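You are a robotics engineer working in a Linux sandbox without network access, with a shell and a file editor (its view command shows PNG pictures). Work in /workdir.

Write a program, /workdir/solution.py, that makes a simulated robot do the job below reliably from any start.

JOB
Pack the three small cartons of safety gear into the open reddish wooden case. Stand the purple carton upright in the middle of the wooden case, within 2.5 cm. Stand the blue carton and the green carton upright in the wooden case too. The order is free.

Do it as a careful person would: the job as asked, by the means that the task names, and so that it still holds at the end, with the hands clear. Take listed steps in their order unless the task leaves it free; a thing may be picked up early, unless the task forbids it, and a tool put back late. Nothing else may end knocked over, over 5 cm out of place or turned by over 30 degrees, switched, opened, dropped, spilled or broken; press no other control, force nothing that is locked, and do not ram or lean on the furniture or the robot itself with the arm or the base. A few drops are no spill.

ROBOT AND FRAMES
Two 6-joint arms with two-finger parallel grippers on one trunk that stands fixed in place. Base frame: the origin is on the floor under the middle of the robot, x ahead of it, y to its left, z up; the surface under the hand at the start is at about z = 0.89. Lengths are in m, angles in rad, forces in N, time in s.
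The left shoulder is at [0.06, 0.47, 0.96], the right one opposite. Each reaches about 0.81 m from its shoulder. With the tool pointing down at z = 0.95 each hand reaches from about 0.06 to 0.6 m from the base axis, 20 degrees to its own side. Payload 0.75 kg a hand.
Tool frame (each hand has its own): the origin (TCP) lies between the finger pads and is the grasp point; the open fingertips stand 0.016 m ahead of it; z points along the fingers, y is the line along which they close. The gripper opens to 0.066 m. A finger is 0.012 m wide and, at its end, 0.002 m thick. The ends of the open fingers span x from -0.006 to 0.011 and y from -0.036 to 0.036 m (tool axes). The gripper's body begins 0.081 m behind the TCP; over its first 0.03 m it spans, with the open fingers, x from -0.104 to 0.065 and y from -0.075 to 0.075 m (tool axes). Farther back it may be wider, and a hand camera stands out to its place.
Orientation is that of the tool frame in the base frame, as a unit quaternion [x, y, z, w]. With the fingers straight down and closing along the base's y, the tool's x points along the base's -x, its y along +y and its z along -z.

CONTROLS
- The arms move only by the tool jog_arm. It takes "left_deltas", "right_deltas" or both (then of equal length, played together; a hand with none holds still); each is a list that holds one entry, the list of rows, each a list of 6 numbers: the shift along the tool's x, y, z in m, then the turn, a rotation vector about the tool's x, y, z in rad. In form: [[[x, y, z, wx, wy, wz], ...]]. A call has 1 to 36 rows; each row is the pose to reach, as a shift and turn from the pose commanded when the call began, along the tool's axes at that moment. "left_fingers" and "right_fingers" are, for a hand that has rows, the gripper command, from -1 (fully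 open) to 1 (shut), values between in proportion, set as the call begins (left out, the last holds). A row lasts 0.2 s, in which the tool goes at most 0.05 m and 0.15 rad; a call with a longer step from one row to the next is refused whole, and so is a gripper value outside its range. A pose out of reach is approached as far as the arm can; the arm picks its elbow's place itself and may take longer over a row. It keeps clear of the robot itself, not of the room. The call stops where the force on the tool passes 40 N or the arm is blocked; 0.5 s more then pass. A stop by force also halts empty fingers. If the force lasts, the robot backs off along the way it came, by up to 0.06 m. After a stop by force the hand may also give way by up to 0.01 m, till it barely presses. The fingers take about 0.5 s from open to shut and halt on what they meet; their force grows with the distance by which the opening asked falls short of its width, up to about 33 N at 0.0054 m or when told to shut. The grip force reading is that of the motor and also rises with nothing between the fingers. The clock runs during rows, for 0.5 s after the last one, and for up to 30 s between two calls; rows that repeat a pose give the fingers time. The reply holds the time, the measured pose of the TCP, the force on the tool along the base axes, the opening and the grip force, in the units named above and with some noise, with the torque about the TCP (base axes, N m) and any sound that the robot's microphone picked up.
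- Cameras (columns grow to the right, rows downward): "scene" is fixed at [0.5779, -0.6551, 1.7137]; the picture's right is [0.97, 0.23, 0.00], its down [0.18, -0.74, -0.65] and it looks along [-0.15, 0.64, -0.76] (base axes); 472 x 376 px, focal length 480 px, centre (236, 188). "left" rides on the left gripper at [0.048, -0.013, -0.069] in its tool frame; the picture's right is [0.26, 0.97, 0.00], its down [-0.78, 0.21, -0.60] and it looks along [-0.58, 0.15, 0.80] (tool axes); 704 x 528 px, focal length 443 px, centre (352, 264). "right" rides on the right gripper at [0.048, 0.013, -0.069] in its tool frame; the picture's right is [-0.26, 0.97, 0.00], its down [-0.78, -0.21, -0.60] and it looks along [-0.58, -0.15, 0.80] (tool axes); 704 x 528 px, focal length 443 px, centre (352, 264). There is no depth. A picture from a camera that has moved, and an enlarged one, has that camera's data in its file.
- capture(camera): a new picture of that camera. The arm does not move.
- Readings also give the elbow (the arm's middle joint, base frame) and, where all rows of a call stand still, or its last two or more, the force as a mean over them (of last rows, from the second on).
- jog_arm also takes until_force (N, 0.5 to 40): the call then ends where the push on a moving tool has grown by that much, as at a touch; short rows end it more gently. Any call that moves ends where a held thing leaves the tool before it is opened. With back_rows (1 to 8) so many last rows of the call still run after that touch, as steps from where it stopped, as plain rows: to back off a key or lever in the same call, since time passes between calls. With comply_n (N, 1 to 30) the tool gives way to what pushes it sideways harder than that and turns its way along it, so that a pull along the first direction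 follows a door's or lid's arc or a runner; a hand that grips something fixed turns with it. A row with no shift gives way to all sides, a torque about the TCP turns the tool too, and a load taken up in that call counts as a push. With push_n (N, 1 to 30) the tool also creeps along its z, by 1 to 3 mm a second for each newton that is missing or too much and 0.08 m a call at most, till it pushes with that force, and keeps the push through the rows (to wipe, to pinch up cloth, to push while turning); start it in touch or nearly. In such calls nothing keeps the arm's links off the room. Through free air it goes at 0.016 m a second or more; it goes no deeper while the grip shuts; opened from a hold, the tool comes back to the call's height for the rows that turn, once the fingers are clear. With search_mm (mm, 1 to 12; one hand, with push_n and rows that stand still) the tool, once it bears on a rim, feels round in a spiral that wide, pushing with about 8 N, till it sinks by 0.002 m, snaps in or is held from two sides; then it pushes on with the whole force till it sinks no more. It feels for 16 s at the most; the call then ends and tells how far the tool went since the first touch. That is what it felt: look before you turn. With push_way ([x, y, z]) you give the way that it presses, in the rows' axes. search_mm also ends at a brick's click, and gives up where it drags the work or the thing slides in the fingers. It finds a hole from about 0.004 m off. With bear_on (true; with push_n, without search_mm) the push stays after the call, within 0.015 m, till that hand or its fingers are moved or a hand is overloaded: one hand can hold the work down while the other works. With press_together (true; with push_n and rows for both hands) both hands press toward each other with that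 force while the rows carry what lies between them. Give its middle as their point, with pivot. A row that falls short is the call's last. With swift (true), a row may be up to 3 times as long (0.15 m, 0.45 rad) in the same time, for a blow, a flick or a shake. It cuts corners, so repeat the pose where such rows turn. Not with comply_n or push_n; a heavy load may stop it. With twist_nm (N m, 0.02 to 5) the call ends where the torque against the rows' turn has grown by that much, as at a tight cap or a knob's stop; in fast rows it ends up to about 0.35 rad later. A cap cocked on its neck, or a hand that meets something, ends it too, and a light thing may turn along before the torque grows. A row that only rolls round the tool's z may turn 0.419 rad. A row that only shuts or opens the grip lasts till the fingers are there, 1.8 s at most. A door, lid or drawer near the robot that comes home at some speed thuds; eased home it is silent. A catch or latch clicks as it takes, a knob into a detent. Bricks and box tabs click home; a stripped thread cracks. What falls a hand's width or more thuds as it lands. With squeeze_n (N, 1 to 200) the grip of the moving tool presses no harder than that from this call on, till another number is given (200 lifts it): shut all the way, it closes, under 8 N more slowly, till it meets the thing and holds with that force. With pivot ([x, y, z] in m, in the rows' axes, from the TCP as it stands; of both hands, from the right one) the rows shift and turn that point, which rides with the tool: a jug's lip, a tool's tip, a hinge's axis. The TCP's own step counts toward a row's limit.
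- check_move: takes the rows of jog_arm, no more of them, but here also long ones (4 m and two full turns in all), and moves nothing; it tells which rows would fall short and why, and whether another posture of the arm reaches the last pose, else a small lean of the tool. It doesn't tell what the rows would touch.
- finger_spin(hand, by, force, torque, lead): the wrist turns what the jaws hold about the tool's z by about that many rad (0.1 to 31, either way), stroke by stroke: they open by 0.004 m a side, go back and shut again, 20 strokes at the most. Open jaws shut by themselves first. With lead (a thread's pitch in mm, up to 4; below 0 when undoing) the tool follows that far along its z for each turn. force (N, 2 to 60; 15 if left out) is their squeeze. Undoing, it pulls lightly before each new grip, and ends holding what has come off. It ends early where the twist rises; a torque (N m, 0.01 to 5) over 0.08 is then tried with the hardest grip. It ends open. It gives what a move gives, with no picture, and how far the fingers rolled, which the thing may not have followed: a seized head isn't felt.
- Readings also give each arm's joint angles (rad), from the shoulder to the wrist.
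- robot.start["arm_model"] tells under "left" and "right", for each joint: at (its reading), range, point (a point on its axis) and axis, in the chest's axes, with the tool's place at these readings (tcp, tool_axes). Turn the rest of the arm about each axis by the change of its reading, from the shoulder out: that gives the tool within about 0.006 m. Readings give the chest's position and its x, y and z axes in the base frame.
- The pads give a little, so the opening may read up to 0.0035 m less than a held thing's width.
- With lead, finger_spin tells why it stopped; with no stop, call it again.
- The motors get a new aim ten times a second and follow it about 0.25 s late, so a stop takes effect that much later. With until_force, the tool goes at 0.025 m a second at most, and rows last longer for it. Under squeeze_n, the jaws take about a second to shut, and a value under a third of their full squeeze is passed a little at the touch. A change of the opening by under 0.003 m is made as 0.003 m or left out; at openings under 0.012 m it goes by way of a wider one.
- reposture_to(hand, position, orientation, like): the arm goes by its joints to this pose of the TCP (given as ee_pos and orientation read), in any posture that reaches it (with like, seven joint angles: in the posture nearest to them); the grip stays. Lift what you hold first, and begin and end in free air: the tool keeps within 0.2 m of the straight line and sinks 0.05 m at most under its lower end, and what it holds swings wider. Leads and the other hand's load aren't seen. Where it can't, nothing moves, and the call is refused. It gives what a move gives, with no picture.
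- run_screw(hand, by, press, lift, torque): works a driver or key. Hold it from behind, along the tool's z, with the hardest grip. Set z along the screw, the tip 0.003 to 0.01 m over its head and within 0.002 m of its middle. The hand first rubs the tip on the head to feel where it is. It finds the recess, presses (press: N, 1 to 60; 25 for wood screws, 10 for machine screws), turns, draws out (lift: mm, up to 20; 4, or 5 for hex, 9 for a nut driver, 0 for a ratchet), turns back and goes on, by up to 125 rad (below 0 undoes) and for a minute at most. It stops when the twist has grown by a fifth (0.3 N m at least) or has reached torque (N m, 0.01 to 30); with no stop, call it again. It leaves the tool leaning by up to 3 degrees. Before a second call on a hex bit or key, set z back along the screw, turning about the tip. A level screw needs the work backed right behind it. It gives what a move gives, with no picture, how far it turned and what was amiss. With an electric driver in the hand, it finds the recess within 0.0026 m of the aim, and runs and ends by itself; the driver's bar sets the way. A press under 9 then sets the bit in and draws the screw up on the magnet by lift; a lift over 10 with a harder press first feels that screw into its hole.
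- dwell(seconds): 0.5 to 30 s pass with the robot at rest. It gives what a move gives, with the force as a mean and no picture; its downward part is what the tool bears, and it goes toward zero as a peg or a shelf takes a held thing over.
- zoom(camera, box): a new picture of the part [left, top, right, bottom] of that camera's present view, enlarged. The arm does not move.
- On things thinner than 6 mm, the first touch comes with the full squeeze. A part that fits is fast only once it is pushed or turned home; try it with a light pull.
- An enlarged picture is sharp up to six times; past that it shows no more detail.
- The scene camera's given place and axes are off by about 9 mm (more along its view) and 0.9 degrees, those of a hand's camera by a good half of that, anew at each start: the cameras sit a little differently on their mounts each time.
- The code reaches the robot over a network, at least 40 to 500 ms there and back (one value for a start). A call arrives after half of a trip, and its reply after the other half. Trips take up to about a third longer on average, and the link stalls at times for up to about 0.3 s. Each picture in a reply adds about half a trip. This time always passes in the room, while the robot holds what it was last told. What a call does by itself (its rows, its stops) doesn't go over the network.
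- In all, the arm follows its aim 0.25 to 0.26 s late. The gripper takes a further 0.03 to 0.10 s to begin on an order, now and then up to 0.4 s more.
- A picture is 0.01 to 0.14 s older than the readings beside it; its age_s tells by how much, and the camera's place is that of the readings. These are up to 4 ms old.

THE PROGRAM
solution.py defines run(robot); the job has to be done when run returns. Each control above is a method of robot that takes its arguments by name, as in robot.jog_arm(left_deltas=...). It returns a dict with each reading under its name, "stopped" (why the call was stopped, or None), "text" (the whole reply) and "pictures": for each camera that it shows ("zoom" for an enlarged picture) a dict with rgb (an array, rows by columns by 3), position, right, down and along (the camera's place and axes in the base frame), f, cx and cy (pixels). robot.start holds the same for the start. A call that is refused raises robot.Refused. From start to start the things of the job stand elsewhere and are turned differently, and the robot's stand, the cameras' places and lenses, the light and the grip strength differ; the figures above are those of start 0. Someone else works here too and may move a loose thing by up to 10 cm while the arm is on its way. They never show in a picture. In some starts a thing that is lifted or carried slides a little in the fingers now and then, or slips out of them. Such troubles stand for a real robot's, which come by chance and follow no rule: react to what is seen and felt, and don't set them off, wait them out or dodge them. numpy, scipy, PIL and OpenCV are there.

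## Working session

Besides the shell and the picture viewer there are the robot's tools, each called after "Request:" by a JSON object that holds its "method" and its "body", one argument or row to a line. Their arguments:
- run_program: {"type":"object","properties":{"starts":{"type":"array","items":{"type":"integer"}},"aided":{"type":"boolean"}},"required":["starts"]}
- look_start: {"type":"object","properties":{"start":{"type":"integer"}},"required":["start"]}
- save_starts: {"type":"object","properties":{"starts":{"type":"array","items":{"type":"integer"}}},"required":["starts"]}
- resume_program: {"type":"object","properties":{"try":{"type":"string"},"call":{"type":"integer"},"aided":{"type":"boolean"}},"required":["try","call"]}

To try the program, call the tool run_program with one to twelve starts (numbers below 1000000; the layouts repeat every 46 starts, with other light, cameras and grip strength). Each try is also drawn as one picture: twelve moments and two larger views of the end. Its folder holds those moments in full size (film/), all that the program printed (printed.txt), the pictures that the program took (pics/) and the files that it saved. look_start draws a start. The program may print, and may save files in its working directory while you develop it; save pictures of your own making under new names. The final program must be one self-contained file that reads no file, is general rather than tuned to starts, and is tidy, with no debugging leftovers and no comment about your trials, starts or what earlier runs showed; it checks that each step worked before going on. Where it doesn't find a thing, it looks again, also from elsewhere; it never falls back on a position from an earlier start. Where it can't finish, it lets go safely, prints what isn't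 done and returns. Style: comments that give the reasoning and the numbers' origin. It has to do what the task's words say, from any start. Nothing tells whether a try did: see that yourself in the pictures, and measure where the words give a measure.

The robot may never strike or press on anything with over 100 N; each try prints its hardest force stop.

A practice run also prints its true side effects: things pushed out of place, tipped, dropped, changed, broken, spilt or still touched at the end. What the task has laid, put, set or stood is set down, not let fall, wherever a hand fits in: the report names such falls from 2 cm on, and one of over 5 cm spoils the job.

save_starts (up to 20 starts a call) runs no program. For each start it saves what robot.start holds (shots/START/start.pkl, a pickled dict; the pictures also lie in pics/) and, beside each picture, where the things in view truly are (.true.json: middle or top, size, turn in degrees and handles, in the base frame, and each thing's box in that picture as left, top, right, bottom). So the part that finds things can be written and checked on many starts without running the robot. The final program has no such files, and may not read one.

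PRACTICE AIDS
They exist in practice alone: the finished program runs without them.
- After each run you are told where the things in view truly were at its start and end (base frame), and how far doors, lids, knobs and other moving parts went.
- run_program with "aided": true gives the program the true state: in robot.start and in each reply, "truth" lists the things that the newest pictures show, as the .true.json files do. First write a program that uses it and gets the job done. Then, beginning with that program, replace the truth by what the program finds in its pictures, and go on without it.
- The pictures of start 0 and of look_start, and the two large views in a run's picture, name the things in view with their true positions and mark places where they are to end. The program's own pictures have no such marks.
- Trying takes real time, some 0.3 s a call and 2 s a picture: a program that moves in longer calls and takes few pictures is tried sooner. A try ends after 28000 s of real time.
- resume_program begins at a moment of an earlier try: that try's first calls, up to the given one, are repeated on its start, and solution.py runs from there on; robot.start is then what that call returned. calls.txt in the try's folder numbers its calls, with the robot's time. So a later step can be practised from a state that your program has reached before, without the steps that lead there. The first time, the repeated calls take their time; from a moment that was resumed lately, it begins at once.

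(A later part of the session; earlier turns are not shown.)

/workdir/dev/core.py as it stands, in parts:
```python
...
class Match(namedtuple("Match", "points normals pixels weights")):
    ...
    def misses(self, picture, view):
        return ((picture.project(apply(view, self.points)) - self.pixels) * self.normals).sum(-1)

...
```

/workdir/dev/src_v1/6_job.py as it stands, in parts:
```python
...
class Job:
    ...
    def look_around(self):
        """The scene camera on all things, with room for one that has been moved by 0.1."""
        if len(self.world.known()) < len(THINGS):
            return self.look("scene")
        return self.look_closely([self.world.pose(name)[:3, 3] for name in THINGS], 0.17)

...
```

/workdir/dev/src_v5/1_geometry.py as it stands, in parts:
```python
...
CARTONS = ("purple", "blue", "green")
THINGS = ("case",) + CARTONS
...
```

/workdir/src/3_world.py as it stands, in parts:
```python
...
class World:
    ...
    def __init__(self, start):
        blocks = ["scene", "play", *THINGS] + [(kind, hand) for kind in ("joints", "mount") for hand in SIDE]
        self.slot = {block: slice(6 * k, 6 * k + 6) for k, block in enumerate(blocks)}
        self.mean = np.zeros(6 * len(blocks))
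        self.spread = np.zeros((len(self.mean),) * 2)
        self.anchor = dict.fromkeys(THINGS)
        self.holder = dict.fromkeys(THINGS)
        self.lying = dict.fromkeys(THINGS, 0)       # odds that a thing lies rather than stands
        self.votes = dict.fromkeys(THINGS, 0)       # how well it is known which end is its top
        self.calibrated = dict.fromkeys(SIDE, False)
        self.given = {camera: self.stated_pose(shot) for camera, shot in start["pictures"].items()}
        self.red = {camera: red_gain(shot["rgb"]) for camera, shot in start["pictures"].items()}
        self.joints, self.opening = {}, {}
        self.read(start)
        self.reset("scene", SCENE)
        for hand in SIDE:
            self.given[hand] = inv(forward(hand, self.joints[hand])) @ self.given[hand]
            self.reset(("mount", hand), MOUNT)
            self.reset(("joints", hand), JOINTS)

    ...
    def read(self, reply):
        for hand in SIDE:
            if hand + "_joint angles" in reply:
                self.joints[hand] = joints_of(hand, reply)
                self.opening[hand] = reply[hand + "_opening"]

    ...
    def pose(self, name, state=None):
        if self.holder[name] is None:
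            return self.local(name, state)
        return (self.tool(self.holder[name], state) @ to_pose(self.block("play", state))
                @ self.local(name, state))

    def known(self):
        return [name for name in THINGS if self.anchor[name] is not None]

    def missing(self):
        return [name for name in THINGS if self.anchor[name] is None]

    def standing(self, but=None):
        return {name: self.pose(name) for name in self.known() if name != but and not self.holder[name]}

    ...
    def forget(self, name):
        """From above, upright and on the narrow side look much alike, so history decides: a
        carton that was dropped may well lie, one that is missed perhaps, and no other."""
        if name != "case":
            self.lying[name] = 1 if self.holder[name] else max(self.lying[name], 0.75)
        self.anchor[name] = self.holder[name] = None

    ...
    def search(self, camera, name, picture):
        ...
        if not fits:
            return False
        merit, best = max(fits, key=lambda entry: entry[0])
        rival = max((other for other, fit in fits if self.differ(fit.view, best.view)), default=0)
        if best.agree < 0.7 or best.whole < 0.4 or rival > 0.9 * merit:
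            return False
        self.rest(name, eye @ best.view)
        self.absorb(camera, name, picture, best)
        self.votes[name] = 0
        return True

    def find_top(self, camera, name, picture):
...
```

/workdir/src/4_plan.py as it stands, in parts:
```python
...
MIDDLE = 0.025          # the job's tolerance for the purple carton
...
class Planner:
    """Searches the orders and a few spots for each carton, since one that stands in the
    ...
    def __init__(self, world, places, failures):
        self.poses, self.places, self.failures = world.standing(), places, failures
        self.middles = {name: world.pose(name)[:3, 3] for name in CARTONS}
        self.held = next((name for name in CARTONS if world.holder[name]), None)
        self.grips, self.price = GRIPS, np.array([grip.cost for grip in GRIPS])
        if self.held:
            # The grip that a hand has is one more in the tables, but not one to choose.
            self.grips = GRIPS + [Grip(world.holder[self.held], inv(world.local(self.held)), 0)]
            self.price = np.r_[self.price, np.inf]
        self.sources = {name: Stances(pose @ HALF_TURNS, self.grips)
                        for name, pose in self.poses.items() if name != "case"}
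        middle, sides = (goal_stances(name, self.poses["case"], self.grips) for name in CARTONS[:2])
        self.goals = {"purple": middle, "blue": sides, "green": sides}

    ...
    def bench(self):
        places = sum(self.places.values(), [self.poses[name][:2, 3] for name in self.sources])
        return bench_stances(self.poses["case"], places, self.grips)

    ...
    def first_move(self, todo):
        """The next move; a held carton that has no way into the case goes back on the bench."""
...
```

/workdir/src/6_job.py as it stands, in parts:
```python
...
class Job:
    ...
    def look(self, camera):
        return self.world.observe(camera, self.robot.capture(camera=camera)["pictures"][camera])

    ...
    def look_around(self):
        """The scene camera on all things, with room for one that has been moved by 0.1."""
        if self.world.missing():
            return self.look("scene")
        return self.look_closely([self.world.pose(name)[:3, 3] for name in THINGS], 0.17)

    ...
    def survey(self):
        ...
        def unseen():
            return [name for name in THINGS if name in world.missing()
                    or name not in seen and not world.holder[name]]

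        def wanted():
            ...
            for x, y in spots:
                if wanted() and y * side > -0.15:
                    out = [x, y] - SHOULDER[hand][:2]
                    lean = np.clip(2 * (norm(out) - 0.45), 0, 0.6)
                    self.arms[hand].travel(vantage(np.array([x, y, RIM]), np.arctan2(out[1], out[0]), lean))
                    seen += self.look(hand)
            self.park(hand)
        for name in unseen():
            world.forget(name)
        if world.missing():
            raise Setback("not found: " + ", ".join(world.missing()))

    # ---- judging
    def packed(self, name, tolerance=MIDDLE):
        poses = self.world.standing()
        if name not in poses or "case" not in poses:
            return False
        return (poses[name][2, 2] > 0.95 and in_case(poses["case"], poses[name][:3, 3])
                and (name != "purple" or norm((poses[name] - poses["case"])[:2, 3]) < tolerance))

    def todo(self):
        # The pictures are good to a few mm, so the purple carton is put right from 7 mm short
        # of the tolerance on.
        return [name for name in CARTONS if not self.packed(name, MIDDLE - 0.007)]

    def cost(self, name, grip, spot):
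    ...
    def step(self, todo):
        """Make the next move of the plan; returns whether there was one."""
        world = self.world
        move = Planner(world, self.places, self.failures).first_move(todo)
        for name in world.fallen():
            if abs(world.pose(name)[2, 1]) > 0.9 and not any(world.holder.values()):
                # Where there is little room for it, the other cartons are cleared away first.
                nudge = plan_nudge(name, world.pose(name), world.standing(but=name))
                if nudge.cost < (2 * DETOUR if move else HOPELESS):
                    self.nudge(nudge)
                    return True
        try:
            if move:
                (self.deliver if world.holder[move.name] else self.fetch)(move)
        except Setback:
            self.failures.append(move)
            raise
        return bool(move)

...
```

```bash
cd /workdir && cat src/5_arm.py; sed -n 1,110p src/1_geometry.py
```

```text
# -------------------------------------------------------------------------------- moving

CLEAR = FLOOR + CARTON[2] + 0.025               # all that moves sideways stays above this
BRISK, CAREFUL, GENTLE = 0.035, 0.02, 0.008     # m a row of 0.2 s; turns go at 3.5 rad per m
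SQUEEZE = 20                                    # N: well under the full 33, which would crush a carton


class Setback(Exception):
    """A step did not work out as planned; the job goes on from what is then seen."""


def column(pose, start, end):
    """Poses straight over this one, from one height above it to another."""
    count = 2 + int(abs(end - start) / 0.005)
    return shift(np.linspace([0, 0, start], [0, 0, end], count)) @ pose


def between(start, end, steps=20):
    """Poses in a straight line from one to another close by."""
    return start @ to_pose(np.linspace(0, to_step(inv(start) @ end), steps + 1))


def swing(hand, start, end):
    """Poses that take the wrist round the shoulder. The heading is counted from the arm's own
    direction, so that the wrist never winds up to its stop."""
    def measures(pose):
        wrist = wrist_of(hand, pose)
        waist = np.arctan2(wrist[1], wrist[0])
        return [waist, norm(wrist[:2]), pose[2, 3], wrap(yaw_of(pose) - waist), lean_of(pose),
                np.arcsin(pose[2, 1])]

    def poses_with(lean):
        poses = hand_pose(np.zeros(3), waist + heading, lean, bank)
        poses[:, :3, 3] = SHOULDER[hand] + HAND * poses[:, :3, 2]
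        poses[:, :2, 3] += np.c_[out * np.cos(waist), out * np.sin(waist)]
        poses[:, 2, 3] = height
        return poses

    waist, out, height, heading, lean, bank = np.linspace(measures(start), measures(end), 60).T
    # The rolls cannot follow through a stretched wrist, so the fingers dip under the forearm's
    # line, on a parabola that nowhere comes nearer to it than 20 degrees.
    forearm = np.pi - inverse(hand, poses_with(lean))[:, 1:3].sum(1)
    return poses_with(np.minimum(lean, forearm - 20 * DEG + heading ** 2 / (40 * DEG)))


def distance(one, other):
    """How far apart two poses are, a turn counted by how far it swings the hand's body."""
    step = to_step(inv(one) @ other)
    return np.maximum(norm(step[..., :3], axis=-1), norm(step[..., 3:], axis=-1) / 3.5)


def lag(hand, q, way):
    """How far the joints come to rest off their aim, after going each this way (1 or -1):
    the sag under the arm's weight, less the friction. Both were fitted to the readings; in
    the shoulder they grow with how far out the wrist is."""
    out = norm(wrist_of(hand, forward(hand, q))[:2])
    sag = np.array([0, 4.5 * out - 0.7, 0.4, 0, 0, 0])
    friction = np.array([0.14, 1.3 * out + 0.6, 0.35, 0.1, 0.17, 0.2])
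    return (sag - way * friction) * DEG


class Arm:
    """Takes a hand to true poses, making up for the joints' errors and their lag."""

    def __init__(self, robot, world, hand):
        self.robot, self.world, self.hand = robot, world, hand
        self.aim = forward(hand, world.joints[hand])    # rows count from the commanded pose
        self.lost = True                                # that pose is known only roughly
        self.way = np.ones(6)                           # the way that each joint last went
        self.trim = np.zeros((2, 6))                    # this arm's own further lag, either way

    def pose(self):
        return self.world.tool(self.hand)

    def load(self):
        return next((name for name in CARTONS if self.world.holder[name] == self.hand), None)

    def command(self, control, **arguments):
        try:
            reply = control(**arguments)
        except self.robot.Refused as refusal:
            raise Setback(f"the {self.hand} arm refused a move: {refusal}") from None
        self.world.read(reply)
        if reply["stopped"] or "out of reach" in reply["text"]:
            self.aim, self.lost = forward(self.hand, self.world.joints[self.hand]), True
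            raise Setback(f"the {self.hand} arm was {reply['stopped'] or 'unable to reach a pose'}")

    def jog(self, aims, **options):
        rows = to_step(inv(self.aim) @ np.array(aims)).tolist()
        self.command(self.robot.jog_arm, **{self.hand + "_deltas": [rows]}, **options)
        self.aim = aims[-1]

    def joints_for(self, poses):
        """The readings at which the hand truly is at these poses."""
        return inverse(self.hand, poses) - self.world.block(("joints", self.hand))

    def take_aim(self, pose):
        """Command a pose close by outright, so that the rows' origin is known exactly."""
        goal, side = self.joints_for(within_reach(self.hand, pose)), -SIDE[self.hand]
        aim = forward(self.hand, goal - lag(self.hand, goal, 0))
        self.command(self.robot.reposture_to, hand=self.hand, position=aim[:3, 3].tolist(),
                     orientation=Rotation.from_matrix(aim[:3, :3]).as_quat().tolist(),
                     like=np.insert(goal * [side, 1, 1, side, 1, side], 2, 0).tolist())
        self.aim, self.lost = aim, False

    def follow(self, poses, pace, learn=True):
        """Go through these poses at this pace and, in free air, learn from the miss."""
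        poses = within_reach(self.hand, poses)
        along = np.cumsum(distance(np.r_[self.pose()[None], poses[:-1]], poses))
        marks = np.linspace(0, along[-1], 1 + int(np.ceil(along[-1] / pace + 1e-6)))[1:]
        goals = self.joints_for(poses[np.searchsorted(along, marks - 1e-9)])
        reached, aims = self.world.joints[self.hand], [self.aim]
        for goal in goals:
            moving = np.abs(goal - reached) > 0.1 * DEG
            self.way = np.where(moving, np.sign(goal - reached), self.way)
            reached = np.where(moving, goal, reached)
            ways = np.array([self.way < 0, self.way > 0])
            aim = forward(self.hand, goal - lag(self.hand, goal, self.way) - (ways * self.trim).sum(0))
            # 0.04 stays within a row's limits of 0.05 m and 0.15 rad.
            count = 1 + int(distance(aims[-1], aim) / 0.04)
            aims += list(between(aims[-1], aim, count)[1:])
        # Twenty rows turn by less than half a turn, which a rotation vector can hold.
        for part in np.array_split(aims[1:], 1 + (len(aims) - 2) // 20):
            self.jog(part)
        if learn and not self.lost:
            # A degree at most, so that a hand that is held back pushes with a few N only.
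            miss = self.world.joints[self.hand] - goals[-1]
            self.trim = np.clip(self.trim + 0.8 * ways * miss, -DEG, DEG)

    def settle(self, pose, within=0.003):
        pose = within_reach(self.hand, pose)
        for _ in range(4):
            if distance(self.pose(), pose) < within:
                return
            self.follow(pose[None], CAREFUL)
        if distance(self.pose(), pose) > within + 0.006:
            raise Setback(f"the {self.hand} hand does not get to its place")

    def lack(self, poses):
        """How much higher the hand and its load must be, to pass over the standing things."""
        balls = gripper_balls(JAWS)
        lowest = (apply(poses, balls[:, :3])[..., 2] - balls[:, 3]).min(-1)
        if self.load():
            carton = poses @ self.world.local(self.load())
            doubt = min(2 * self.world.hang_sigma(self.load()), 3 * SLIDE)
            lowest = np.minimum(lowest, carton[..., 2, 3] - half_height(carton) - doubt)
        return np.maximum(CLEAR - lowest, 0)

    def hoist(self, poses):
        return shift(self.lack(poses)[..., None] * [0, 0, 1]) @ poses

    def rise(self):
        for _ in range(3):
            if self.lack(self.pose()) < 0.008:
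                return
            self.follow(column(self.pose(), 0, self.lack(self.pose())), CAREFUL)
        raise Setback(f"the {self.hand} hand does not get clear")

    def travel(self, pose):
        """Up, and over everything to this pose or to the clear height above it."""
        self.rise()
        end = within_reach(self.hand, self.hoist(pose))
        way = self.hoist(swing(self.hand, self.pose(), end))
        if self.lost:
            self.take_aim(way[0])
        if distance(self.pose(), end) > 0.01:
            self.follow(way, CAREFUL if self.load() else BRISK)

    def lower(self, pose):
        """Straight down to a pose, after lining up over it."""
        height = self.pose()[2, 3] - pose[2, 3]
        self.settle(shift([0, 0, height]) @ pose, 0.004)
        self.follow(column(pose, height, 0), GENTLE, learn=False)
        if self.pose()[2, 3] > pose[2, 3] + 0.018:
            raise Setback(f"the {self.hand} hand has met something on its way down")

    def touch_down(self, pose):
        """Step down until the hand stays behind, near this pose's height. The force reading is
        mostly friction, while the soft arm presses with only 0.5 N for each mm held back."""
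        level = self.pose()[2, 3] - pose[2, 3]
        while level > -0.025:
            before, level = self.pose()[2, 3], level - 0.007
            self.follow(shift([[0, 0, level]]) @ pose, GENTLE, learn=False)
            height = self.pose()[2, 3] - pose[2, 3]
            # A carton that slides up in the fingers lets the hand sink on, but further behind
            # than the joints' friction alone would leave it.
            stalled = before - self.pose()[2, 3] < 0.003
            if height - level > (0.005 if stalled else 0.009):
                return height
        return -np.inf

    def fingers(self, opening, squeeze=SQUEEZE):
        """Open to a width; zero shuts the fingers as far as the gentle squeeze lets them."""
        self.jog([self.aim] * 3, squeeze_n=squeeze, **{self.hand + "_fingers": 1 - 2 * opening / JAWS})

    def gripping(self):
        """The pads give up to 0.0035 and a soft carton as much again, so the opening reads less."""
        return -0.008 < self.world.opening[self.hand] - CARTON[1] < 0.003
"""Pack three cartons upright into the wooden case, the purple one in its middle.

The readings are some degrees off, so the program keeps one estimate (a Kalman filter) of
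the things' poses together with the errors of the joints and of the cameras, and feeds it
with the outlines of the cartons, the case and its own fingers. A small search picks the
order, the arm, the lean of the hand and the spot for each carton. Every step is checked in
a new picture, and the plan is made anew from what is seen.

Poses are 4 x 4 matrices in the base frame; lengths are in m and angles in rad.
"""
import functools
import itertools
from collections import namedtuple

import cv2
import numpy as np
from numpy.linalg import inv, norm
from scipy.spatial.transform import Rotation

# ---------------------------------------------------------------------------- the things

BENCH = 0.89                                # height of the work surface
CARTON = np.array([0.075, 0.040, 0.100])    # width, thickness, height; only 0.040 fits the jaws
BORDER = 0.006                              # strip of colour round the label on a carton's top
CASE = np.array([0.200, 0.280, 0.070])      # outside measures
WALL = 0.010                                # thickness of the case's walls and floor
FLOOR = BENCH + WALL
RIM = BENCH + CASE[2]
CARTONS = ("purple", "blue", "green")
THINGS = ("case",) + CARTONS
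SIZE = {"case": CASE, **{name: CARTON for name in CARTONS}}

# ----------------------------------------------------------------------------- the robot

SIDE = {"left": 1, "right": -1}
OTHER = {"left": "right", "right": "left"}
# Link measures: robot.start["arm_model"] with every joint turned back to zero.
SHOULDER = {hand: np.array([0.06, 0.47 * side, 0.96]) for hand, side in SIDE.items()}
UPPER_ARM = np.array([0.0596, 0.0, 0.3])
FOREARM = 0.3
HAND = 0.2
# The stretched arm puts the wrist 0.606 from the shoulder. The straighter the elbow, the more
# of the joints' friction is read as a force along the arm: up to 35 N with the wrist at 0.575,
# and the 40 N that stop a move from 0.585 on.
REACH = 0.575
JAWS = 0.066
DEG = np.pi / 180


def shift(xyz):
    xyz = np.asarray(xyz, float)
    pose = np.tile(np.eye(4), xyz.shape[:-1] + (1, 1))
    pose[..., :3, 3] = xyz
    return pose


def turn(axis, angle):
    """Turn about the axis "x", "y" or "z"."""
    angle = np.asarray(angle, float)
    i, j = {"x": (1, 2), "y": (2, 0), "z": (0, 1)}[axis]
    pose = np.tile(np.eye(4), angle.shape + (1, 1))
    pose[..., i, i] = pose[..., j, j] = np.cos(angle)
    pose[..., j, i] = np.sin(angle)
    pose[..., i, j] = -np.sin(angle)
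    return pose


HALF_TURNS = turn("z", [0, np.pi])


def to_pose(step):
    """Pose from a shift and a rotation vector, the form of jog_arm's rows."""
    step = np.asarray(step, float)
    pose = shift(step[..., :3])
    pose[..., :3, :3] = Rotation.from_rotvec(step[..., 3:]).as_matrix()
    return pose


def to_step(pose):
    spin = Rotation.from_matrix(pose[..., :3, :3]).as_rotvec()
    return np.concatenate([pose[..., :3, 3], spin], -1)


def apply(pose, points):
    return points @ np.swapaxes(pose[..., :3, :3], -1, -2) + pose[..., None, :3, 3]


def wrap(angle):
    return (angle + np.pi) % (2 * np.pi) - np.pi


def yaw_of(pose):
    """Heading of a carton or a hand, read from its y axis, which stays about level in both."""
    return np.arctan2(-pose[..., 0, 1], pose[..., 1, 1])


def lean_of(pose):
    """How far a hand's fingers lean from straight down towards its heading."""
    return np.arctan2(-pose[..., 2, 0], -pose[..., 2, 2])


def hand_pose(xyz, heading, lean, bank=0):
    """Fingers down, then leant so that they point towards the heading. The line along which
    the jaws close is level, or rises by the bank."""
    return shift(xyz) @ turn("z", heading) @ turn("x", bank) @ turn("y", np.pi - lean)


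def joints_of(hand, reply):
    """The six moving joints, with the left arm's mirrored ones signed like the right's."""
    side = -SIDE[hand]
```

```bash
cd /workdir && python - <<'EOF'
import re
def sub(path, old, new):
    s = open(path).read()
    assert s.count(old) == 1, (path, old, s.count(old))
    open(path, 'w').write(s.replace(old, new))

sub('src/3_world.py', '''        self.votes = dict.fromkeys(THINGS, 0)       # how well it is known which end is its top
''', '''        self.votes = dict.fromkeys(THINGS, 0)       # how well it is known which end is its top
        self.misses = dict.fromkeys(THINGS, 0)      # how many full searches have not found it
''')
sub('src/3_world.py', '''    def missing(self):
        return [name for name in THINGS if self.anchor[name] is None]
''', '''    def missing(self):
        """The things that are being sought. After two full searches one is off the bench."""
        return [name for name in THINGS if self.anchor[name] is None and self.misses[name] < 2]
''')
sub('src/3_world.py', '''        self.votes[name] = 0
        return True
''', '''        self.votes[name] = self.misses[name] = 0
        return True
''')
sub('src/4_plan.py', '''        self.middles = {name: world.pose(name)[:3, 3] for name in CARTONS}
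''', '''        self.middles = {name: world.pose(name)[:3, 3] for name in world.known()}
''')
sub('src/6_job.py', '''        if self.world.missing():
            return self.look("scene")
''', '''        if len(self.world.known()) < len(THINGS):
            return self.look("scene")
''')
sub('src/6_job.py', '''            return [name for name in THINGS if name in world.missing()
                    or name not in seen and not world.holder[name]]
''', '''            return world.missing() + [name for name in world.standing() if name not in seen]
''')
sub('src/6_job.py', '''            world.forget(name)
        if world.missing():
''', '''            world.forget(name)
            world.misses[name] += 1
        if world.missing():
''')
sub('src/6_job.py', '''        return [name for name in CARTONS if not self.packed(name, MIDDLE - 0.007)]
''', '''        return [name for name in CARTONS if name in self.world.known() and not self.packed(name, MIDDLE - 0.007)]
''')
sub('src/6_job.py', '''        world = self.world
        move = Planner(world, self.places, self.failures).first_move(todo)
''', '''        world = self.world
        if "case" not in world.known():
            return False
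        move = Planner(world, self.places, self.failures).first_move(todo)
''')
sub('src/1_geometry.py', '''a new picture, and the plan is made anew from what is seen.
''', '''a new picture, and the plan is made anew from what is seen: a carton that has slid in the
fingers is taken anew, and one that has fallen over is stood up again.
''')
EOF
grep -n "missing()" src/*.py; cat dev/dbg.py; bash dev/mk.sh dbg dev/drop.py; ls runs | tail -5
```

```text
src/6_job.py:48:        if self.world.missing():
src/6_job.py:68:            return world.missing() + [name for name in world.standing() if name not in seen]
src/6_job.py:96:        if world.missing():
src/6_job.py:97:            raise Setback("not found: " + ", ".join(world.missing()))
src/6_job.py:135:            if world.missing():
src/6_job.py:199:        if self.world.missing():
src/6_job.py:254:            if world.missing() or distance(world.pose(name), nudge.motion[0]) > 0.015:


# ================================================================ practice logging (not final)
import pickle, time, traceback
np.set_printoptions(precision=1, suppress=True, linewidth=200)
NAMES = {'box of mask filters': 'purple', 'box of nitrile gloves': 'blue', 'box of lens wipes': 'green', 'cherry box': 'case'}
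LOG, TRUTH, CALLS = [], {}, [0]
import builtins
_F = open('trace.txt', 'w')


def print(*a, **k):
    t = ' '.join(map(str, a)); _F.write(t + '\n'); _F.flush()
    if not t.startswith(('#', 'PLAN', '   STOPPED')): builtins.print('#%d' % CALLS[0], t)


class Spy:
    def __init__(s, robot):
        s.r = robot; s.start = robot.start; s.Refused = robot.Refused; s.note(robot.start); LOG.append(('start', {}, robot.start))
    def note(s, r):
        if r.get('truth'):
            TRUTH.clear()
            for x in r['truth']:
                if x['name'] in NAMES and 'centre' in x: TRUTH[NAMES[x['name']]] = x
    def __getattr__(s, k):
        def call(**kw):
            r = getattr(s.r, k)(**kw); s.note(r); CALLS[0] += 1
            LOG.append((k, kw, r))
            if r.get('stopped'): print('   STOPPED', r['stopped'])
            return r
        return call


def _wrap(cls, name, after):
    old = getattr(cls, name)
    def new(self, *a, **k):
        t0 = time.process_time(); out = old(self, *a, **k); after(self, out, time.process_time() - t0, *a, **k); return out
    setattr(cls, name, new)


def _obs(W, seen, dt, cam, shot):
    o = []
    for n in W.known():
        P = W.pose(n); tag = n[0].upper() if n in seen else n[0]
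        if W.holder[n]:
            L = inv(W.local(n)); tag += '*[%.0f,%.0f,l%.0f]' % (L[0, 3] * 1e3, (0.05 - L[2, 3]) * 1e3, np.degrees(np.arcsin(L[0, 2]))); tag += '?' * int(W.hang_sigma(n) > .006)
        if n in TRUTH:
            x = TRUTH[n]; d = (P[:3, 3] - x['centre']) * 1e3
            tag += '(%.0f,%.0f,%.0f;%.0f)' % (*d, (np.degrees(yaw_of(P)) - x.get('yaw', 0) + 90) % 180 - 90)
        else: tag += '<%.0f,%.0f,%.0f>' % tuple(P[:3, 3] * 1e3)
        if abs(P[2, 2]) < .9: tag += 'LYING'
        o.append(tag)
    print('#%d look %s: %s  cal %s %.1fs' % (CALLS[0], cam, ' '.join(o), ''.join(h[0] for h in SIDE if W.calibrated[h]), dt))


def _fol(A, out, dt, poses, pace, learn=True):
    T = within_reach(A.hand, poses[-1]); P = A.pose(); r = LOG[-1][2]
    print('#%d   %s t%.0f n%d to %s miss %s %.1fdeg F%s open %.1f q4 %.0f%s' % (CALLS[0], A.hand[0], r['t'], len(poses), (T[:3, 3] * 1e3).round().astype(int), (P - T)[:3, 3] * 1e3,
          norm(to_step(inv(T) @ P)[3:]) / DEG, np.round(r[A.hand + '_ft_force']).astype(int), A.world.opening[A.hand] * 1e3, A.world.joints[A.hand][4] / DEG, '' if learn else ' nl'))


def _fin(A, out, dt, opening, **k):
    r = LOG[-1][2]; print('#%d   %s t%.0f fingers %.0f -> %.1f force %.1f' % (CALLS[0], A.hand[0], r['t'], opening * 1e3, r[A.hand + '_opening'] * 1e3, r[A.hand + '_grip_force']))


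def _plan(Pl, m, dt, todo):
    if m is None: print('PLAN none'); return
    g = m.grip; others = {k: v for k, v in Pl.poses.items() if k != m.name}
    c = [Stances(p[None], [g]).costs(others)[0, 0] if p is not None else 0 for p in (m.source, m.target)]; loc = (inv(Pl.poses['case']) @ m.target)[:2, 3]
    print(f"PLAN {m.name} {g.hand} lean {np.degrees(np.arcsin(g.pose[0,2])):.0f} d{(0.05-g.pose[2,3])*1000:.0f} b{-g.pose[0,3]*1000:.0f} to ({loc[0]*1000:.0f},{loc[1]*1000:.0f}) cost {c[0]:.1f}/{c[1]:.1f} {dt:.1f}s")


_wrap(World, 'observe', _obs); _wrap(Arm, 'follow', _fol); _wrap(Arm, 'fingers', _fin); _wrap(Planner, 'first_move', _plan)
_run = run


def run(robot):
    try:
        _run(Spy(robot))
    except BaseException:
        traceback.print_exc(); print(traceback.format_exc()); raise
    finally:
        for _, _, r in LOG:
            for p in r.get('pictures', {}).values(): p['rgb'] = np.asarray(p['rgb'], np.uint8)
        pickle.dump([(k, a, dict(r)) for k, a, r in LOG], open('log.pkl', 'wb'))
040_start16
040_start19
040_start22
040_start4
040_start7
```

Request:
{"method": "run_program", "body": {
  "starts": [7,13,25,28,31,34,37,40],
  "aided": true
}}

```text
start 7: the program ran to its end; ended at 397 s after 234 calls; force stops 0; side effects: none; picture: runs/041_start7/film.png
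truly, at the start (base frame, m): box of mask filters middle [0.361, -0.006, 0.94], turned 90.0 degrees; cherry box top [0.58, 0.019, 0.9], turned 95.0 degrees; box of nitrile gloves middle [0.297, -0.196, 0.94], turned 59.0 degrees; box of lens wipes middle [0.291, 0.099, 0.94], turned -8.0 degrees; cherry box middle [0.58, 0.019, 0.925], turned 95.0 degrees
truly, at the end (base frame, m): box of mask filters middle [0.575, 0.023, 0.95], turned 36.0 degrees; cherry box top [0.58, 0.019, 0.9], turned 95.0 degrees; box of nitrile gloves middle [0.496, 0.048, 0.95], turned -99.0 degrees; box of lens wipes middle [0.501, -0.032, 0.95], turned -24.0 degrees; sanding blank middle [0.522, 0.52, 0.905], turned 70.0 degrees; hex bolt middle [0.397, 0.648, 0.898], turned 40.0 degrees
#69 Trying anew: TEST DROP blue
#73 NUDGE roll right cost 3.4 lean -30 [271. -95.] [69.5  2.2]
#73 The blue carton lies flat; it is moved with the fingertips.
#99 Trying anew: the right arm was unable to reach a pose
#101 Trying anew: the right arm was unable to reach a pose
#103 Trying anew: the right arm was unable to reach a pose
#105 Trying anew: the right arm was unable to reach a pose
#107 Trying anew: the right arm was unable to reach a pose
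#109 Trying anew: the right arm was unable to reach a pose
#111 Trying anew: the right arm was unable to reach a pose
#113 Trying anew: the right arm was unable to reach a pose
#182 The blue carton has slid by 0.018 m; it is set down to be taken anew.
#234 All cartons are packed.

start 13: the program ran to its end; ended at 230 s after 149 calls; force stops 0; side effects: none; picture: runs/041_start13/film.png
truly, at the start (base frame, m): box of mask filters middle [0.269, -0.14, 0.94], turned 90.0 degrees; cherry box top [0.476, 0.016, 0.9], turned -112.0 degrees; box of nitrile gloves middle [0.282, -0.254, 0.94], turned -74.0 degrees; box of lens wipes middle [0.27, 0.07, 0.94], turned 90.0 degrees; cherry box middle [0.476, 0.016, 0.925], turned -112.0 degrees
truly, at the end (base frame, m): box of mask filters middle [0.476, 0.016, 0.95], turned 142.0 degrees; cherry box top [0.476, 0.016, 0.9], turned -112.0 degrees; box of nitrile gloves middle [0.543, -0.032, 0.95], turned -127.0 degrees; box of lens wipes middle [0.395, 0.009, 0.95], turned 143.0 degrees; sanding blank middle [0.45, 0.52, 0.905], turned 70.0 degrees
#27 Trying anew: TEST DROP blue
#149 All cartons are packed.

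start 25: the program ran to its end; ended at 567 s after 300 calls; force stops 0; side effects: box lens wipes tipped; box lens wipes was dropped, not set down; picture: runs/041_start25/film.png
truly, at the start (base frame, m): box of mask filters middle [0.389, -0.214, 0.94], turned 90.0 degrees; cherry box top [0.664, -0.287, 0.9], turned 91.0 degrees; box of nitrile gloves middle [0.418, -0.348, 0.94], turned 84.0 degrees; box of lens wipes middle [0.527, 0.087, 0.94], turned -46.0 degrees; hex bolt middle [0.497, 0.698, 0.898], turned 40.0 degrees; sanding blank middle [0.69, 0.422, 0.905], turned 70.0 degrees; cherry box middle [0.664, -0.287, 0.925], turned 91.0 degrees; hex nut middle [0.786, 0.458, 0.899], turned 1.0 degrees
truly, at the end (base frame, m): box of mask filters middle [0.663, -0.287, 0.95], turned -164.0 degrees; cherry box top [0.664, -0.287, 0.9], turned 91.0 degrees; box of nitrile gloves middle [0.593, -0.248, 0.95], turned 16.0 degrees; box of lens wipes middle [0.502, -0.016, 0.927], turned 134.0 degrees
#111 Trying anew: TEST DROP green
#115 NUDGE roll right cost 5.0 lean 45 [526. -37.] [-50.1  48.2]
#115 The green carton lies flat; it is moved with the fingertips.
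#142 after [ 34.4 -29.8 -17.5] votes 1.5
#142 NUDGE roll right cost 1.6 lean 45 [510. -19.] [-48.8  49.5]
#142 The green carton lies flat; it is moved with the fingertips.
#171 after [ 33.8 -32.9 -17.5] votes 1.5
#171 NUDGE roll right cost 1.5 lean 45 [495.  -2.] [-47.6  50.6]
#171 The green carton lies flat; it is moved with the fingertips.
#199 after [ 34.9 -33.  -17.5] votes 1.5
#199 NUDGE roll right cost 2.1 lean 45 [483.  16.] [-47.2  51. ]
#199 The green carton lies flat; it is moved with the fingertips.
#230 after [ 27.8 -30.7 -17.5] votes 1.5
#230 NUDGE roll right cost 1.4 lean 45 [463.  36.] [ 47.3 -50.9]
#230 The green carton lies flat; it is moved with the fingertips.
#260 after [-0.9 -0.9 -0. ] votes 3.4
#300 Not done: green not packed.

start 28: the program ran to its end; ended at 278 s after 182 calls; force stops 0; side effects: none; picture: runs/041_start28/film.png
truly, at the start (base frame, m): box of mask filters middle [0.382, -0.051, 0.94], turned 90.0 degrees; cherry box top [0.658, -0.124, 0.9], turned -9.0 degrees; box of nitrile gloves middle [0.378, -0.219, 0.94], turned -41.0 degrees; box of lens wipes middle [0.478, 0.137, 0.94], turned 174.0 degrees; cherry box middle [0.658, -0.124, 0.925], turned -9.0 degrees
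truly, at the end (base frame, m): box of mask filters middle [0.659, -0.126, 0.95], turned 51.0 degrees; cherry box top [0.658, -0.124, 0.9], turned -9.0 degrees; box of nitrile gloves middle [0.616, -0.189, 0.95], turned 171.0 degrees; box of lens wipes middle [0.633, -0.031, 0.95], turned 157.0 degrees; hex bolt middle [0.397, 0.548, 0.898], turned 40.0 degrees; sanding blank middle [0.59, 0.504, 0.905], turned 70.0 degrees
truly, parts that move: tailstock crank turns from 0 (shut) to 1440 (open) degrees: 0 at the start, 0 to 0 on the way, 0 at the end
#63 Trying anew: TEST DROP blue
#67 NUDGE roll right cost 4.1 lean -15 [ 305. -124.] [-36.3 -59.2]
#67 The blue carton lies flat; it is moved with the fingertips.
#99 after [-0.5  2.  -0.1] votes 2.0
#182 All cartons are packed.

start 31: the program ran to its end; ended at 250 s after 180 calls; force stops 0; side effects: none; picture: runs/041_start31/film.png
truly, at the start (base frame, m): box of mask filters middle [0.305, -0.043, 0.94], turned 90.0 degrees; cherry box top [0.646, 0.118, 0.9], turned -171.0 degrees; box of nitrile gloves middle [0.307, -0.206, 0.94], turned 116.0 degrees; box of lens wipes middle [0.41, 0.088, 0.94], turned -27.0 degrees; cherry box middle [0.646, 0.118, 0.925], turned -171.0 degrees
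truly, at the end (base frame, m): box of mask filters middle [0.643, 0.115, 0.95], turned 129.0 degrees; box of nitrile gloves middle [0.629, 0.022, 0.95], turned -156.0 degrees; box of lens wipes middle [0.595, 0.189, 0.95], turned 9.0 degrees; sanding blank middle [0.59, 0.57, 0.905], turned 70.0 degrees
#63 Trying anew: TEST DROP blue
#68 NUDGE roll right cost 0.4 lean 0 [ 403. -213.] [ -6.9 -69.2]
#68 The blue carton lies flat; it is moved with the fingertips.
#97 after [ 0.   1.2 -0. ] votes 1.4
#180 All cartons are packed.

start 34: the program ran to its end; ended at 235 s after 193 calls; force stops 0; side effects: box lens wipes tipped; box lens wipes on the floor; box lens wipes was dropped, not set down; picture: runs/041_start34/film.png
truly, at the start (base frame, m): box of mask filters middle [0.267, 0.021, 0.94], turned 90.0 degrees; cherry box top [0.47, 0.097, 0.9], turned -133.0 degrees; box of nitrile gloves middle [0.332, -0.169, 0.94], turned -134.0 degrees; box of lens wipes middle [0.266, 0.17, 0.94], turned 90.0 degrees; cherry box middle [0.47, 0.097, 0.925], turned -133.0 degrees; sanding blank middle [0.446, 0.62, 0.905], turned 70.0 degrees
truly, at the end (base frame, m): box of mask filters middle [0.472, 0.094, 0.95], turned 137.0 degrees; box of nitrile gloves middle [0.5, 0.027, 0.95], turned -134.0 degrees; sanding blank middle [0.446, 0.62, 0.905], turned 70.0 degrees; cherry box middle [0.47, 0.097, 0.925], turned -133.0 degrees
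#109 The green carton has slid by 0.027 m; it is set down to be taken anew.
#136 Trying anew: TEST DROP green
#165 Trying anew: not found: green
#193 Not done: green not packed.

start 37: the program ran to its end; ended at 199 s after 152 calls; force stops 0; side effects: none; picture: runs/041_start37/film.png
truly, at the start (base frame, m): box of mask filters middle [0.361, 0.177, 0.94], turned 90.0 degrees; cherry box top [0.728, 0.165, 0.9], turned 79.0 degrees; box of nitrile gloves middle [0.495, -0.026, 0.94], turned 178.0 degrees; box of lens wipes middle [0.495, 0.203, 0.94], turned 87.0 degrees
truly, at the end (base frame, m): box of mask filters middle [0.716, 0.169, 0.95], turned 170.0 degrees; box of nitrile gloves middle [0.659, 0.231, 0.95], turned -176.0 degrees; box of lens wipes middle [0.647, 0.131, 0.95], turned 154.0 degrees; wrench middle [0.439, -0.68, 0.893], turned 20.0 degrees
#31 Trying anew: TEST DROP purple
#152 All cartons are packed.

start 40: the program ran to its end; ended at 265 s after 201 calls; force stops 0; side effects: box lens wipes tipped; box lens wipes was dropped, not set down; picture: runs/041_start40/film.png
truly, at the start (base frame, m): box of mask filters middle [0.426, -0.155, 0.94], turned 90.0 degrees; cherry box top [0.722, -0.19, 0.9], turned 80.0 degrees; box of nitrile gloves middle [0.38, -0.327, 0.94], turned 116.0 degrees; box of lens wipes middle [0.426, 0.123, 0.94], turned -20.0 degrees; cherry box middle [0.722, -0.19, 0.925], turned 80.0 degrees
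truly, at the end (base frame, m): box of mask filters middle [0.722, -0.188, 0.95], turned 20.0 degrees; cherry box top [0.722, -0.19, 0.9], turned 80.0 degrees; box of nitrile gloves middle [0.661, -0.139, 0.95], turned -175.0 degrees; box of lens wipes middle [0.525, 0.163, 0.927], turned 121.0 degrees; sanding blank middle [0.64, 0.453, 0.905], turned 70.0 degrees
#63 The green carton has slid by 0.031 m; it is set down to be taken anew.
#127 The green carton has slid by 0.022 m; it is set down to be taken anew.
#156 Trying anew: TEST DROP green
#201 Not done: green not packed.
```

```bash
cd /workdir && sed -n '/TEST DROP/,/#125 /p' runs/041_start7/trace.txt | cut -c1-220 | head -90
```

```text
Trying anew: TEST DROP blue
#70   r t126 n60 to [ 280 -380 1150] miss [-0.1  4.1  1.5] 0.6deg F[ 3  3 -7] open 66.0 q4 84
#71 look left: C<583,17,924> p(3,2,0;3) B(1,-1,-0;16)LYING G(2,-0,0;0)  cal lr 0.4s
#72 look right: C<583,18,924> p(4,3,0;3) B(2,-0,-0;-37)LYING g(3,1,0;0)  cal lr 0.2s
#73 look scene: C<583,18,924> P(4,3,0;3) B(2,-0,-0;-40)LYING G(3,1,1;0)  cal lr 0.2s
PLAN green left lean 40 d33 b-0 to (40,80) cost 0.0/3.4 3.3s
NUDGE roll right cost 3.4 lean -30 [271. -95.] [69.5  2.2]
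The blue carton lies flat; it is moved with the fingertips.
#75   r t139 n60 to [ 271  -80 1070] miss [-2.5  1.   3.8] 1.1deg F[ -7 -14  -6] open 66.0 q4 86
#76   r t140 fingers 66 -> 66.0 force 0.1
#77 look scene: C(3,-1,-1;0) P(4,3,0;3) B(2,-0,-0;-39)LYING G(3,1,1;0)  cal lr 0.2s
#78 look right: c(4,-0,-1;0) p(4,4,0;3) B(3,-0,-0;-37)LYING g(4,2,1;0)  cal lr 0.1s
#79   r t144 n60 to [ 253 -106 1050] miss [ 0.  -1.2 -1.3] 1.7deg F[ 8 13  5] open 66.0 q4 47
#80   r t145 n1 to [ 253 -106 1048] miss [ 5.9 -4.4  0.2] 1.2deg F[ 5 10  3] open 66.0 q4 46
#81   r t147 n1 to [ 253 -106 1048] miss [-1.1 -1.1 -0.6] 0.5deg F[ -4 -11  -6] open 66.0 q4 47
#82   r t150 n18 to [ 253 -106  967] miss [ 1.8 -0.5 -1.7] 0.3deg F[0 2 6] open 66.0 q4 30 nl
#83 look right: c(4,-0,-1;0) p(5,4,0;3) B(3,-0,-0;-45)LYING g(4,1,1;0)  cal lr 0.1s
#84   r t152 fingers 66 -> 66.0 force 0.1
#85   r t154 n7 to [ 253 -107  937] miss [ 0.5  0.2 -0.5] 0.2deg F[2 2 7] open 66.0 q4 24 nl
#86   r t155 n21 to [ 271 -106  937] miss [ 0.9  0.3 -0.2] 0.4deg F[ -7 -10  -2] open 66.0 q4 25 nl
#87   r t156 n1 to [ 271 -106  930] miss [2.2 0.8 3.4] 0.8deg F[ 0  2 12] open 66.0 q4 23 nl
#88   r t158 n1 to [ 271 -106  923] miss [ 2.8  2.1 10. ] 1.8deg F[-1 -2 17] open 66.0 q4 21 nl
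#89   r t159 n1 to [ 271 -106  927] miss [3.4 2.7 7.5] 1.2deg F[-5 -9  4] open 66.0 q4 23 nl
#90   r t166 fingers 58 -> 64.0 force 2.8
#91   r t168 n21 to [ 282 -106  937] miss [-0.1  3.9  6.6] 1.3deg F[-9 -8  3] open 58.7 q4 37 nl
#92   r t171 n21 to [ 294 -105  944] miss [0.  4.  7.7] 1.3deg F[-9 -5  4] open 58.3 q4 52 nl
#93   r t174 n21 to [ 308 -105  949] miss [0.8 3.1 7.3] 1.2deg F[-11  -8   4] open 58.1 q4 66 nl
#94   r t176 n21 to [ 322 -104  951] miss [0.6 2.4 7.1] 1.5deg F[-12  -6   4] open 57.6 q4 78 nl
#95   r t179 n21 to [ 337 -104  951] miss [0.5 2.5 7.4] 1.4deg F[-14  -7   4] open 57.4 q4 89 nl
#96   r t182 n21 to [ 350 -104  948] miss [0.1 0.8 6.6] 1.1deg F[-15  -7   3] open 56.5 q4 99 nl
#97   r t184 n21 to [ 365 -103  968] miss [ 0.9 -0.9  0.3] 0.6deg F[-18 -10  -1] open 59.2 q4 103 nl
#98   r t187 n20 to [ 366 -104 1063] miss [ 0.3 -1.7  2.6] 0.7deg F[ 2  2 -7] open 59.2 q4 113
Trying anew: the right arm was unable to reach a pose
Trying anew: the right arm was unable to reach a pose
Trying anew: the right arm was unable to reach a pose
Trying anew: the right arm was unable to reach a pose
Trying anew: the right arm was unable to reach a pose
Trying anew: the right arm was unable to reach a pose
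Trying anew: the right arm was unable to reach a pose
Trying anew: the right arm was unable to reach a pose
#116   r t213 n60 to [ 280 -380 1150] miss [ 1.6 -1.5 -1.9] 0.6deg F[8 3 7] open 59.2 q4 84
#117   r t215 fingers 66 -> 66.0 force 0.0
#118 look left: C<584,18,924> p(4,3,0;3) B(3,1,0;-82)LYING G(4,1,1;0)  cal lr 0.2s
#119 look right: C<584,19,924> p(4,4,0;3) B(4,-0,0;-82)LYING g(4,1,1;0)  cal lr 0.2s
#120 look scene: C<584,18,924> P(4,4,0;2) B(4,0,0;-82)LYING G(4,1,1;0)  cal lr 0.2s
PLAN green left lean 50 d33 b-0 to (-40,80) cost 0.0/5.2 3.8s
#121   l t225 n60 to [ 216  111 1070] miss [-1.4  1.8 -3.4] 0.8deg F[-3 14 -8] open 66.0 q4 85
#122   l t226 fingers 66 -> 66.0 force 0.0
#123 look scene: C(4,-1,-1;0) P(4,4,0;2) B(4,0,0;-82)LYING G(4,1,1;0)  cal lr 0.2s
#124 look left: C(4,-2,-1;0) p(5,3,0;2) B(4,-1,0;-82)LYING G(4,-0,1;0)  cal lr 0.2s
#125   l t230 n60 to [ 295   99 1041] miss [-0.7  0.5 -2.1] 0.8deg F[ 0 -2  6] open 66.0 q4 64
```

```bash
cd /workdir && sed -n '/#111 Trying/,/#145 /p' runs/041_start25/trace.txt | cut -c1-220 | head -70; sed -n '/TEST DROP/,/#145 /p' runs/041_start25/trace.txt | cut -c1-220 | head -50; echo ......; tail -12 runs/041_start40/trace.txt | cut -c1-220
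```

```text
Trying anew: TEST DROP green
#112   r t191 n60 to [ 280 -380 1150] miss [ 1.2 -0.8 -0.8] 0.5deg F[9 2 7] open 66.0 q4 86
#113 look left: C<670,-290,925> P(6,-3,0;-1) b(6,-1,0;-0)  cal lr 0.3s
#114 look right: C<669,-289,925> P(5,-2,0;-1) B(5,1,0;-1) G(8,0,1;-5)LYING  cal lr 0.4s
#115 look scene: C<669,-289,924> P(5,-2,0;-1) B(5,1,0;-1) G(7,-1,1;-3)LYING  cal lr 0.2s
PLAN blue right lean 15 d40 b15 to (40,70) cost 0.0/1.4 3.4s
NUDGE roll right cost 5.0 lean 45 [526. -37.] [-50.1  48.2]
The green carton lies flat; it is moved with the fingertips.
#116   r t201 n60 to [ 459 -107 1070] miss [-0.7 -2.4 -6.1] 1.1deg F[-16 -15  -9] open 66.0 q4 89
#117   r t202 fingers 66 -> 66.0 force 0.2
#118 look scene: C(5,-2,-1;-0) P(5,-2,0;-1) B(5,1,0;-1) G(7,-1,1;4)LYING  cal lr 0.2s
#119 look right: C(5,-1,-1;-1) p(5,-2,0;-1) b(5,1,0;-1) G(8,0,1;-18)LYING  cal lr 0.2s
#120   r t206 n60 to [ 534  -57 1051] miss [-0.   0.3  0.1] 0.1deg F[2 2 6] open 66.0 q4 49
#121   r t209 n18 to [534 -57 968] miss [ 1.1 -0.  -1. ] 0.5deg F[2 1 5] open 66.0 q4 37 nl
#122 look right: c(5,-2,-0;-1) p(5,-2,0;-1) b(5,1,0;-1) G(8,-0,1;-27)LYING  cal lr 0.2s
#123   r t211 fingers 66 -> 66.0 force 0.1
#124   r t213 n7 to [534 -57 938] miss [ 0.2  0.8 -0.3] 0.4deg F[3 2 5] open 66.0 q4 33 nl
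#125   r t215 n21 to [521 -44 938] miss [ 1.3 -0.2  3.7] 0.5deg F[18 13 -3] open 66.0 q4 31 nl
#126   r t216 n1 to [521 -44 935] miss [-0.3  1.   2.7] 0.6deg F[ 0 -1  7] open 66.0 q4 31 nl
#127   r t217 n1 to [521 -44 928] miss [2.4 1.3 9.2] 1.7deg F[ 2  2 10] open 66.0 q4 30 nl
#128   r t218 n1 to [521 -44 931] miss [1.8 1.6 5.5] 1.6deg F[3 0 7] open 66.0 q4 30 nl
#129   r t225 fingers 58 -> 64.0 force 1.9
#130   r t227 n21 to [514 -37 941] miss [ 0.4 -0.1  5. ] 0.9deg F[17 14 -2] open 56.5 q4 26 nl
#131   r t230 n21 to [504 -28 948] miss [-0.6  1.7  6.7] 0.6deg F[ 3  3 -6] open 56.5 q4 28 nl
#132   r t233 n21 to [495 -18 953] miss [0.3 2.7 3.8] 1.0deg F[-4 -7  3] open 56.5 q4 31 nl
#133   r t236 n21 to [484  -8 955] miss [-0.2  1.5 -0.8] 0.8deg F[ -8 -15   1] open 56.5 q4 38 nl
#134   r t238 n21 to [474   2 955] miss [-0.1  0.8  0.6] 0.8deg F[ -7 -16   1] open 56.5 q4 46 nl
#135   r t241 n21 to [464  11 951] miss [-0.5  0.9  0.3] 1.1deg F[ -7 -16   3] open 56.5 q4 53 nl
#136   r t242 n21 to [453  22 971] miss [-1.6  1.5  3.6] 0.8deg F[ 1  2 -8] open 56.5 q4 56 nl
#137   r t244 n19 to [ 452   23 1064] miss [-1.1  2.7  3.9] 0.9deg F[ 2  2 -8] open 56.5 q4 61
#138   r t248 n60 to [ 280 -380 1150] miss [ 0.7 -0.5 -1.2] 1.0deg F[9 3 7] open 56.5 q4 85
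#139   r t251 fingers 66 -> 65.5 force 0.1
#140 look left: C<669,-289,925> P(5,-2,0;-1) b(5,1,0;-1) g(-25,32,19;-89)LYING  cal lr 0.2s
#141 look right: C<669,-289,925> P(5,-2,0;-1) B(5,1,0;-1) G(9,3,1;-7)LYING  cal lr 0.4s
#142 look scene: C<669,-289,924> P(5,-2,0;-1) B(5,1,0;-1) G(8,1,1;-12)LYING  cal lr 0.2s
after [ 34.4 -29.8 -17.5] votes 1.5
PLAN blue right lean 15 d40 b15 to (40,70) cost 0.0/1.4 3.2s
NUDGE roll right cost 1.6 lean 45 [510. -19.] [-48.8  49.5]
The green carton lies flat; it is moved with the fingertips.
#143   r t260 n60 to [ 441  -87 1070] miss [-2.4 -4.6 -7.5] 1.3deg F[-15 -16 -10] open 65.5 q4 89
#144   r t262 fingers 66 -> 65.5 force 0.1
#145 look scene: C(5,-2,-1;-1) P(5,-2,0;-1) B(5,1,0;-1) G(8,1,1;-9)LYING  cal lr 0.2s
......
#193   r t256 fingers 66 -> 65.9 force 0.2
#194   r t258 n16 to [ 650 -144 1042] miss [ 2.8 -0.5  5.2] 0.6deg F[12 11  0] open 65.9 q4 50
#195   r t259 n60 to [ 577 -149 1070] miss [-0.8 -2.2  0.4] 0.1deg F[21 16  6] open 65.9 q4 68
#196 look scene: C(5,-4,-1;-1) P(5,-5,1;-1) B(5,-4,0;-1) G(7,-3,0;89)LYING  cal lr 0.1s
#197 look right: C(4,-5,-1;-1) P(5,-5,0;-1) B(5,-3,0;-0) g(7,-3,0;89)LYING  cal lr 0.2s
PLAN none
#198   r t264 n60 to [ 280 -380 1150] miss [ 1.1 -0.5  1.6] 0.5deg F[8 3 7] open 65.9 q4 85
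#199 look left: C<726,-195,924> P(5,-5,0;-1) B(4,-3,0;-0) G(7,-3,0;89)LYING  cal lr 0.2s
#200 look right: C<726,-195,924> P(5,-5,0;-1) b(5,-3,0;-0) G(7,-3,0;89)LYING  cal lr 0.2s
#201 look scene: C<726,-195,924> P(5,-5,0;-1) B(5,-3,0;-0) G(7,-3,0;89)LYING  cal lr 0.1s
PLAN none
Not done: green not packed.
```

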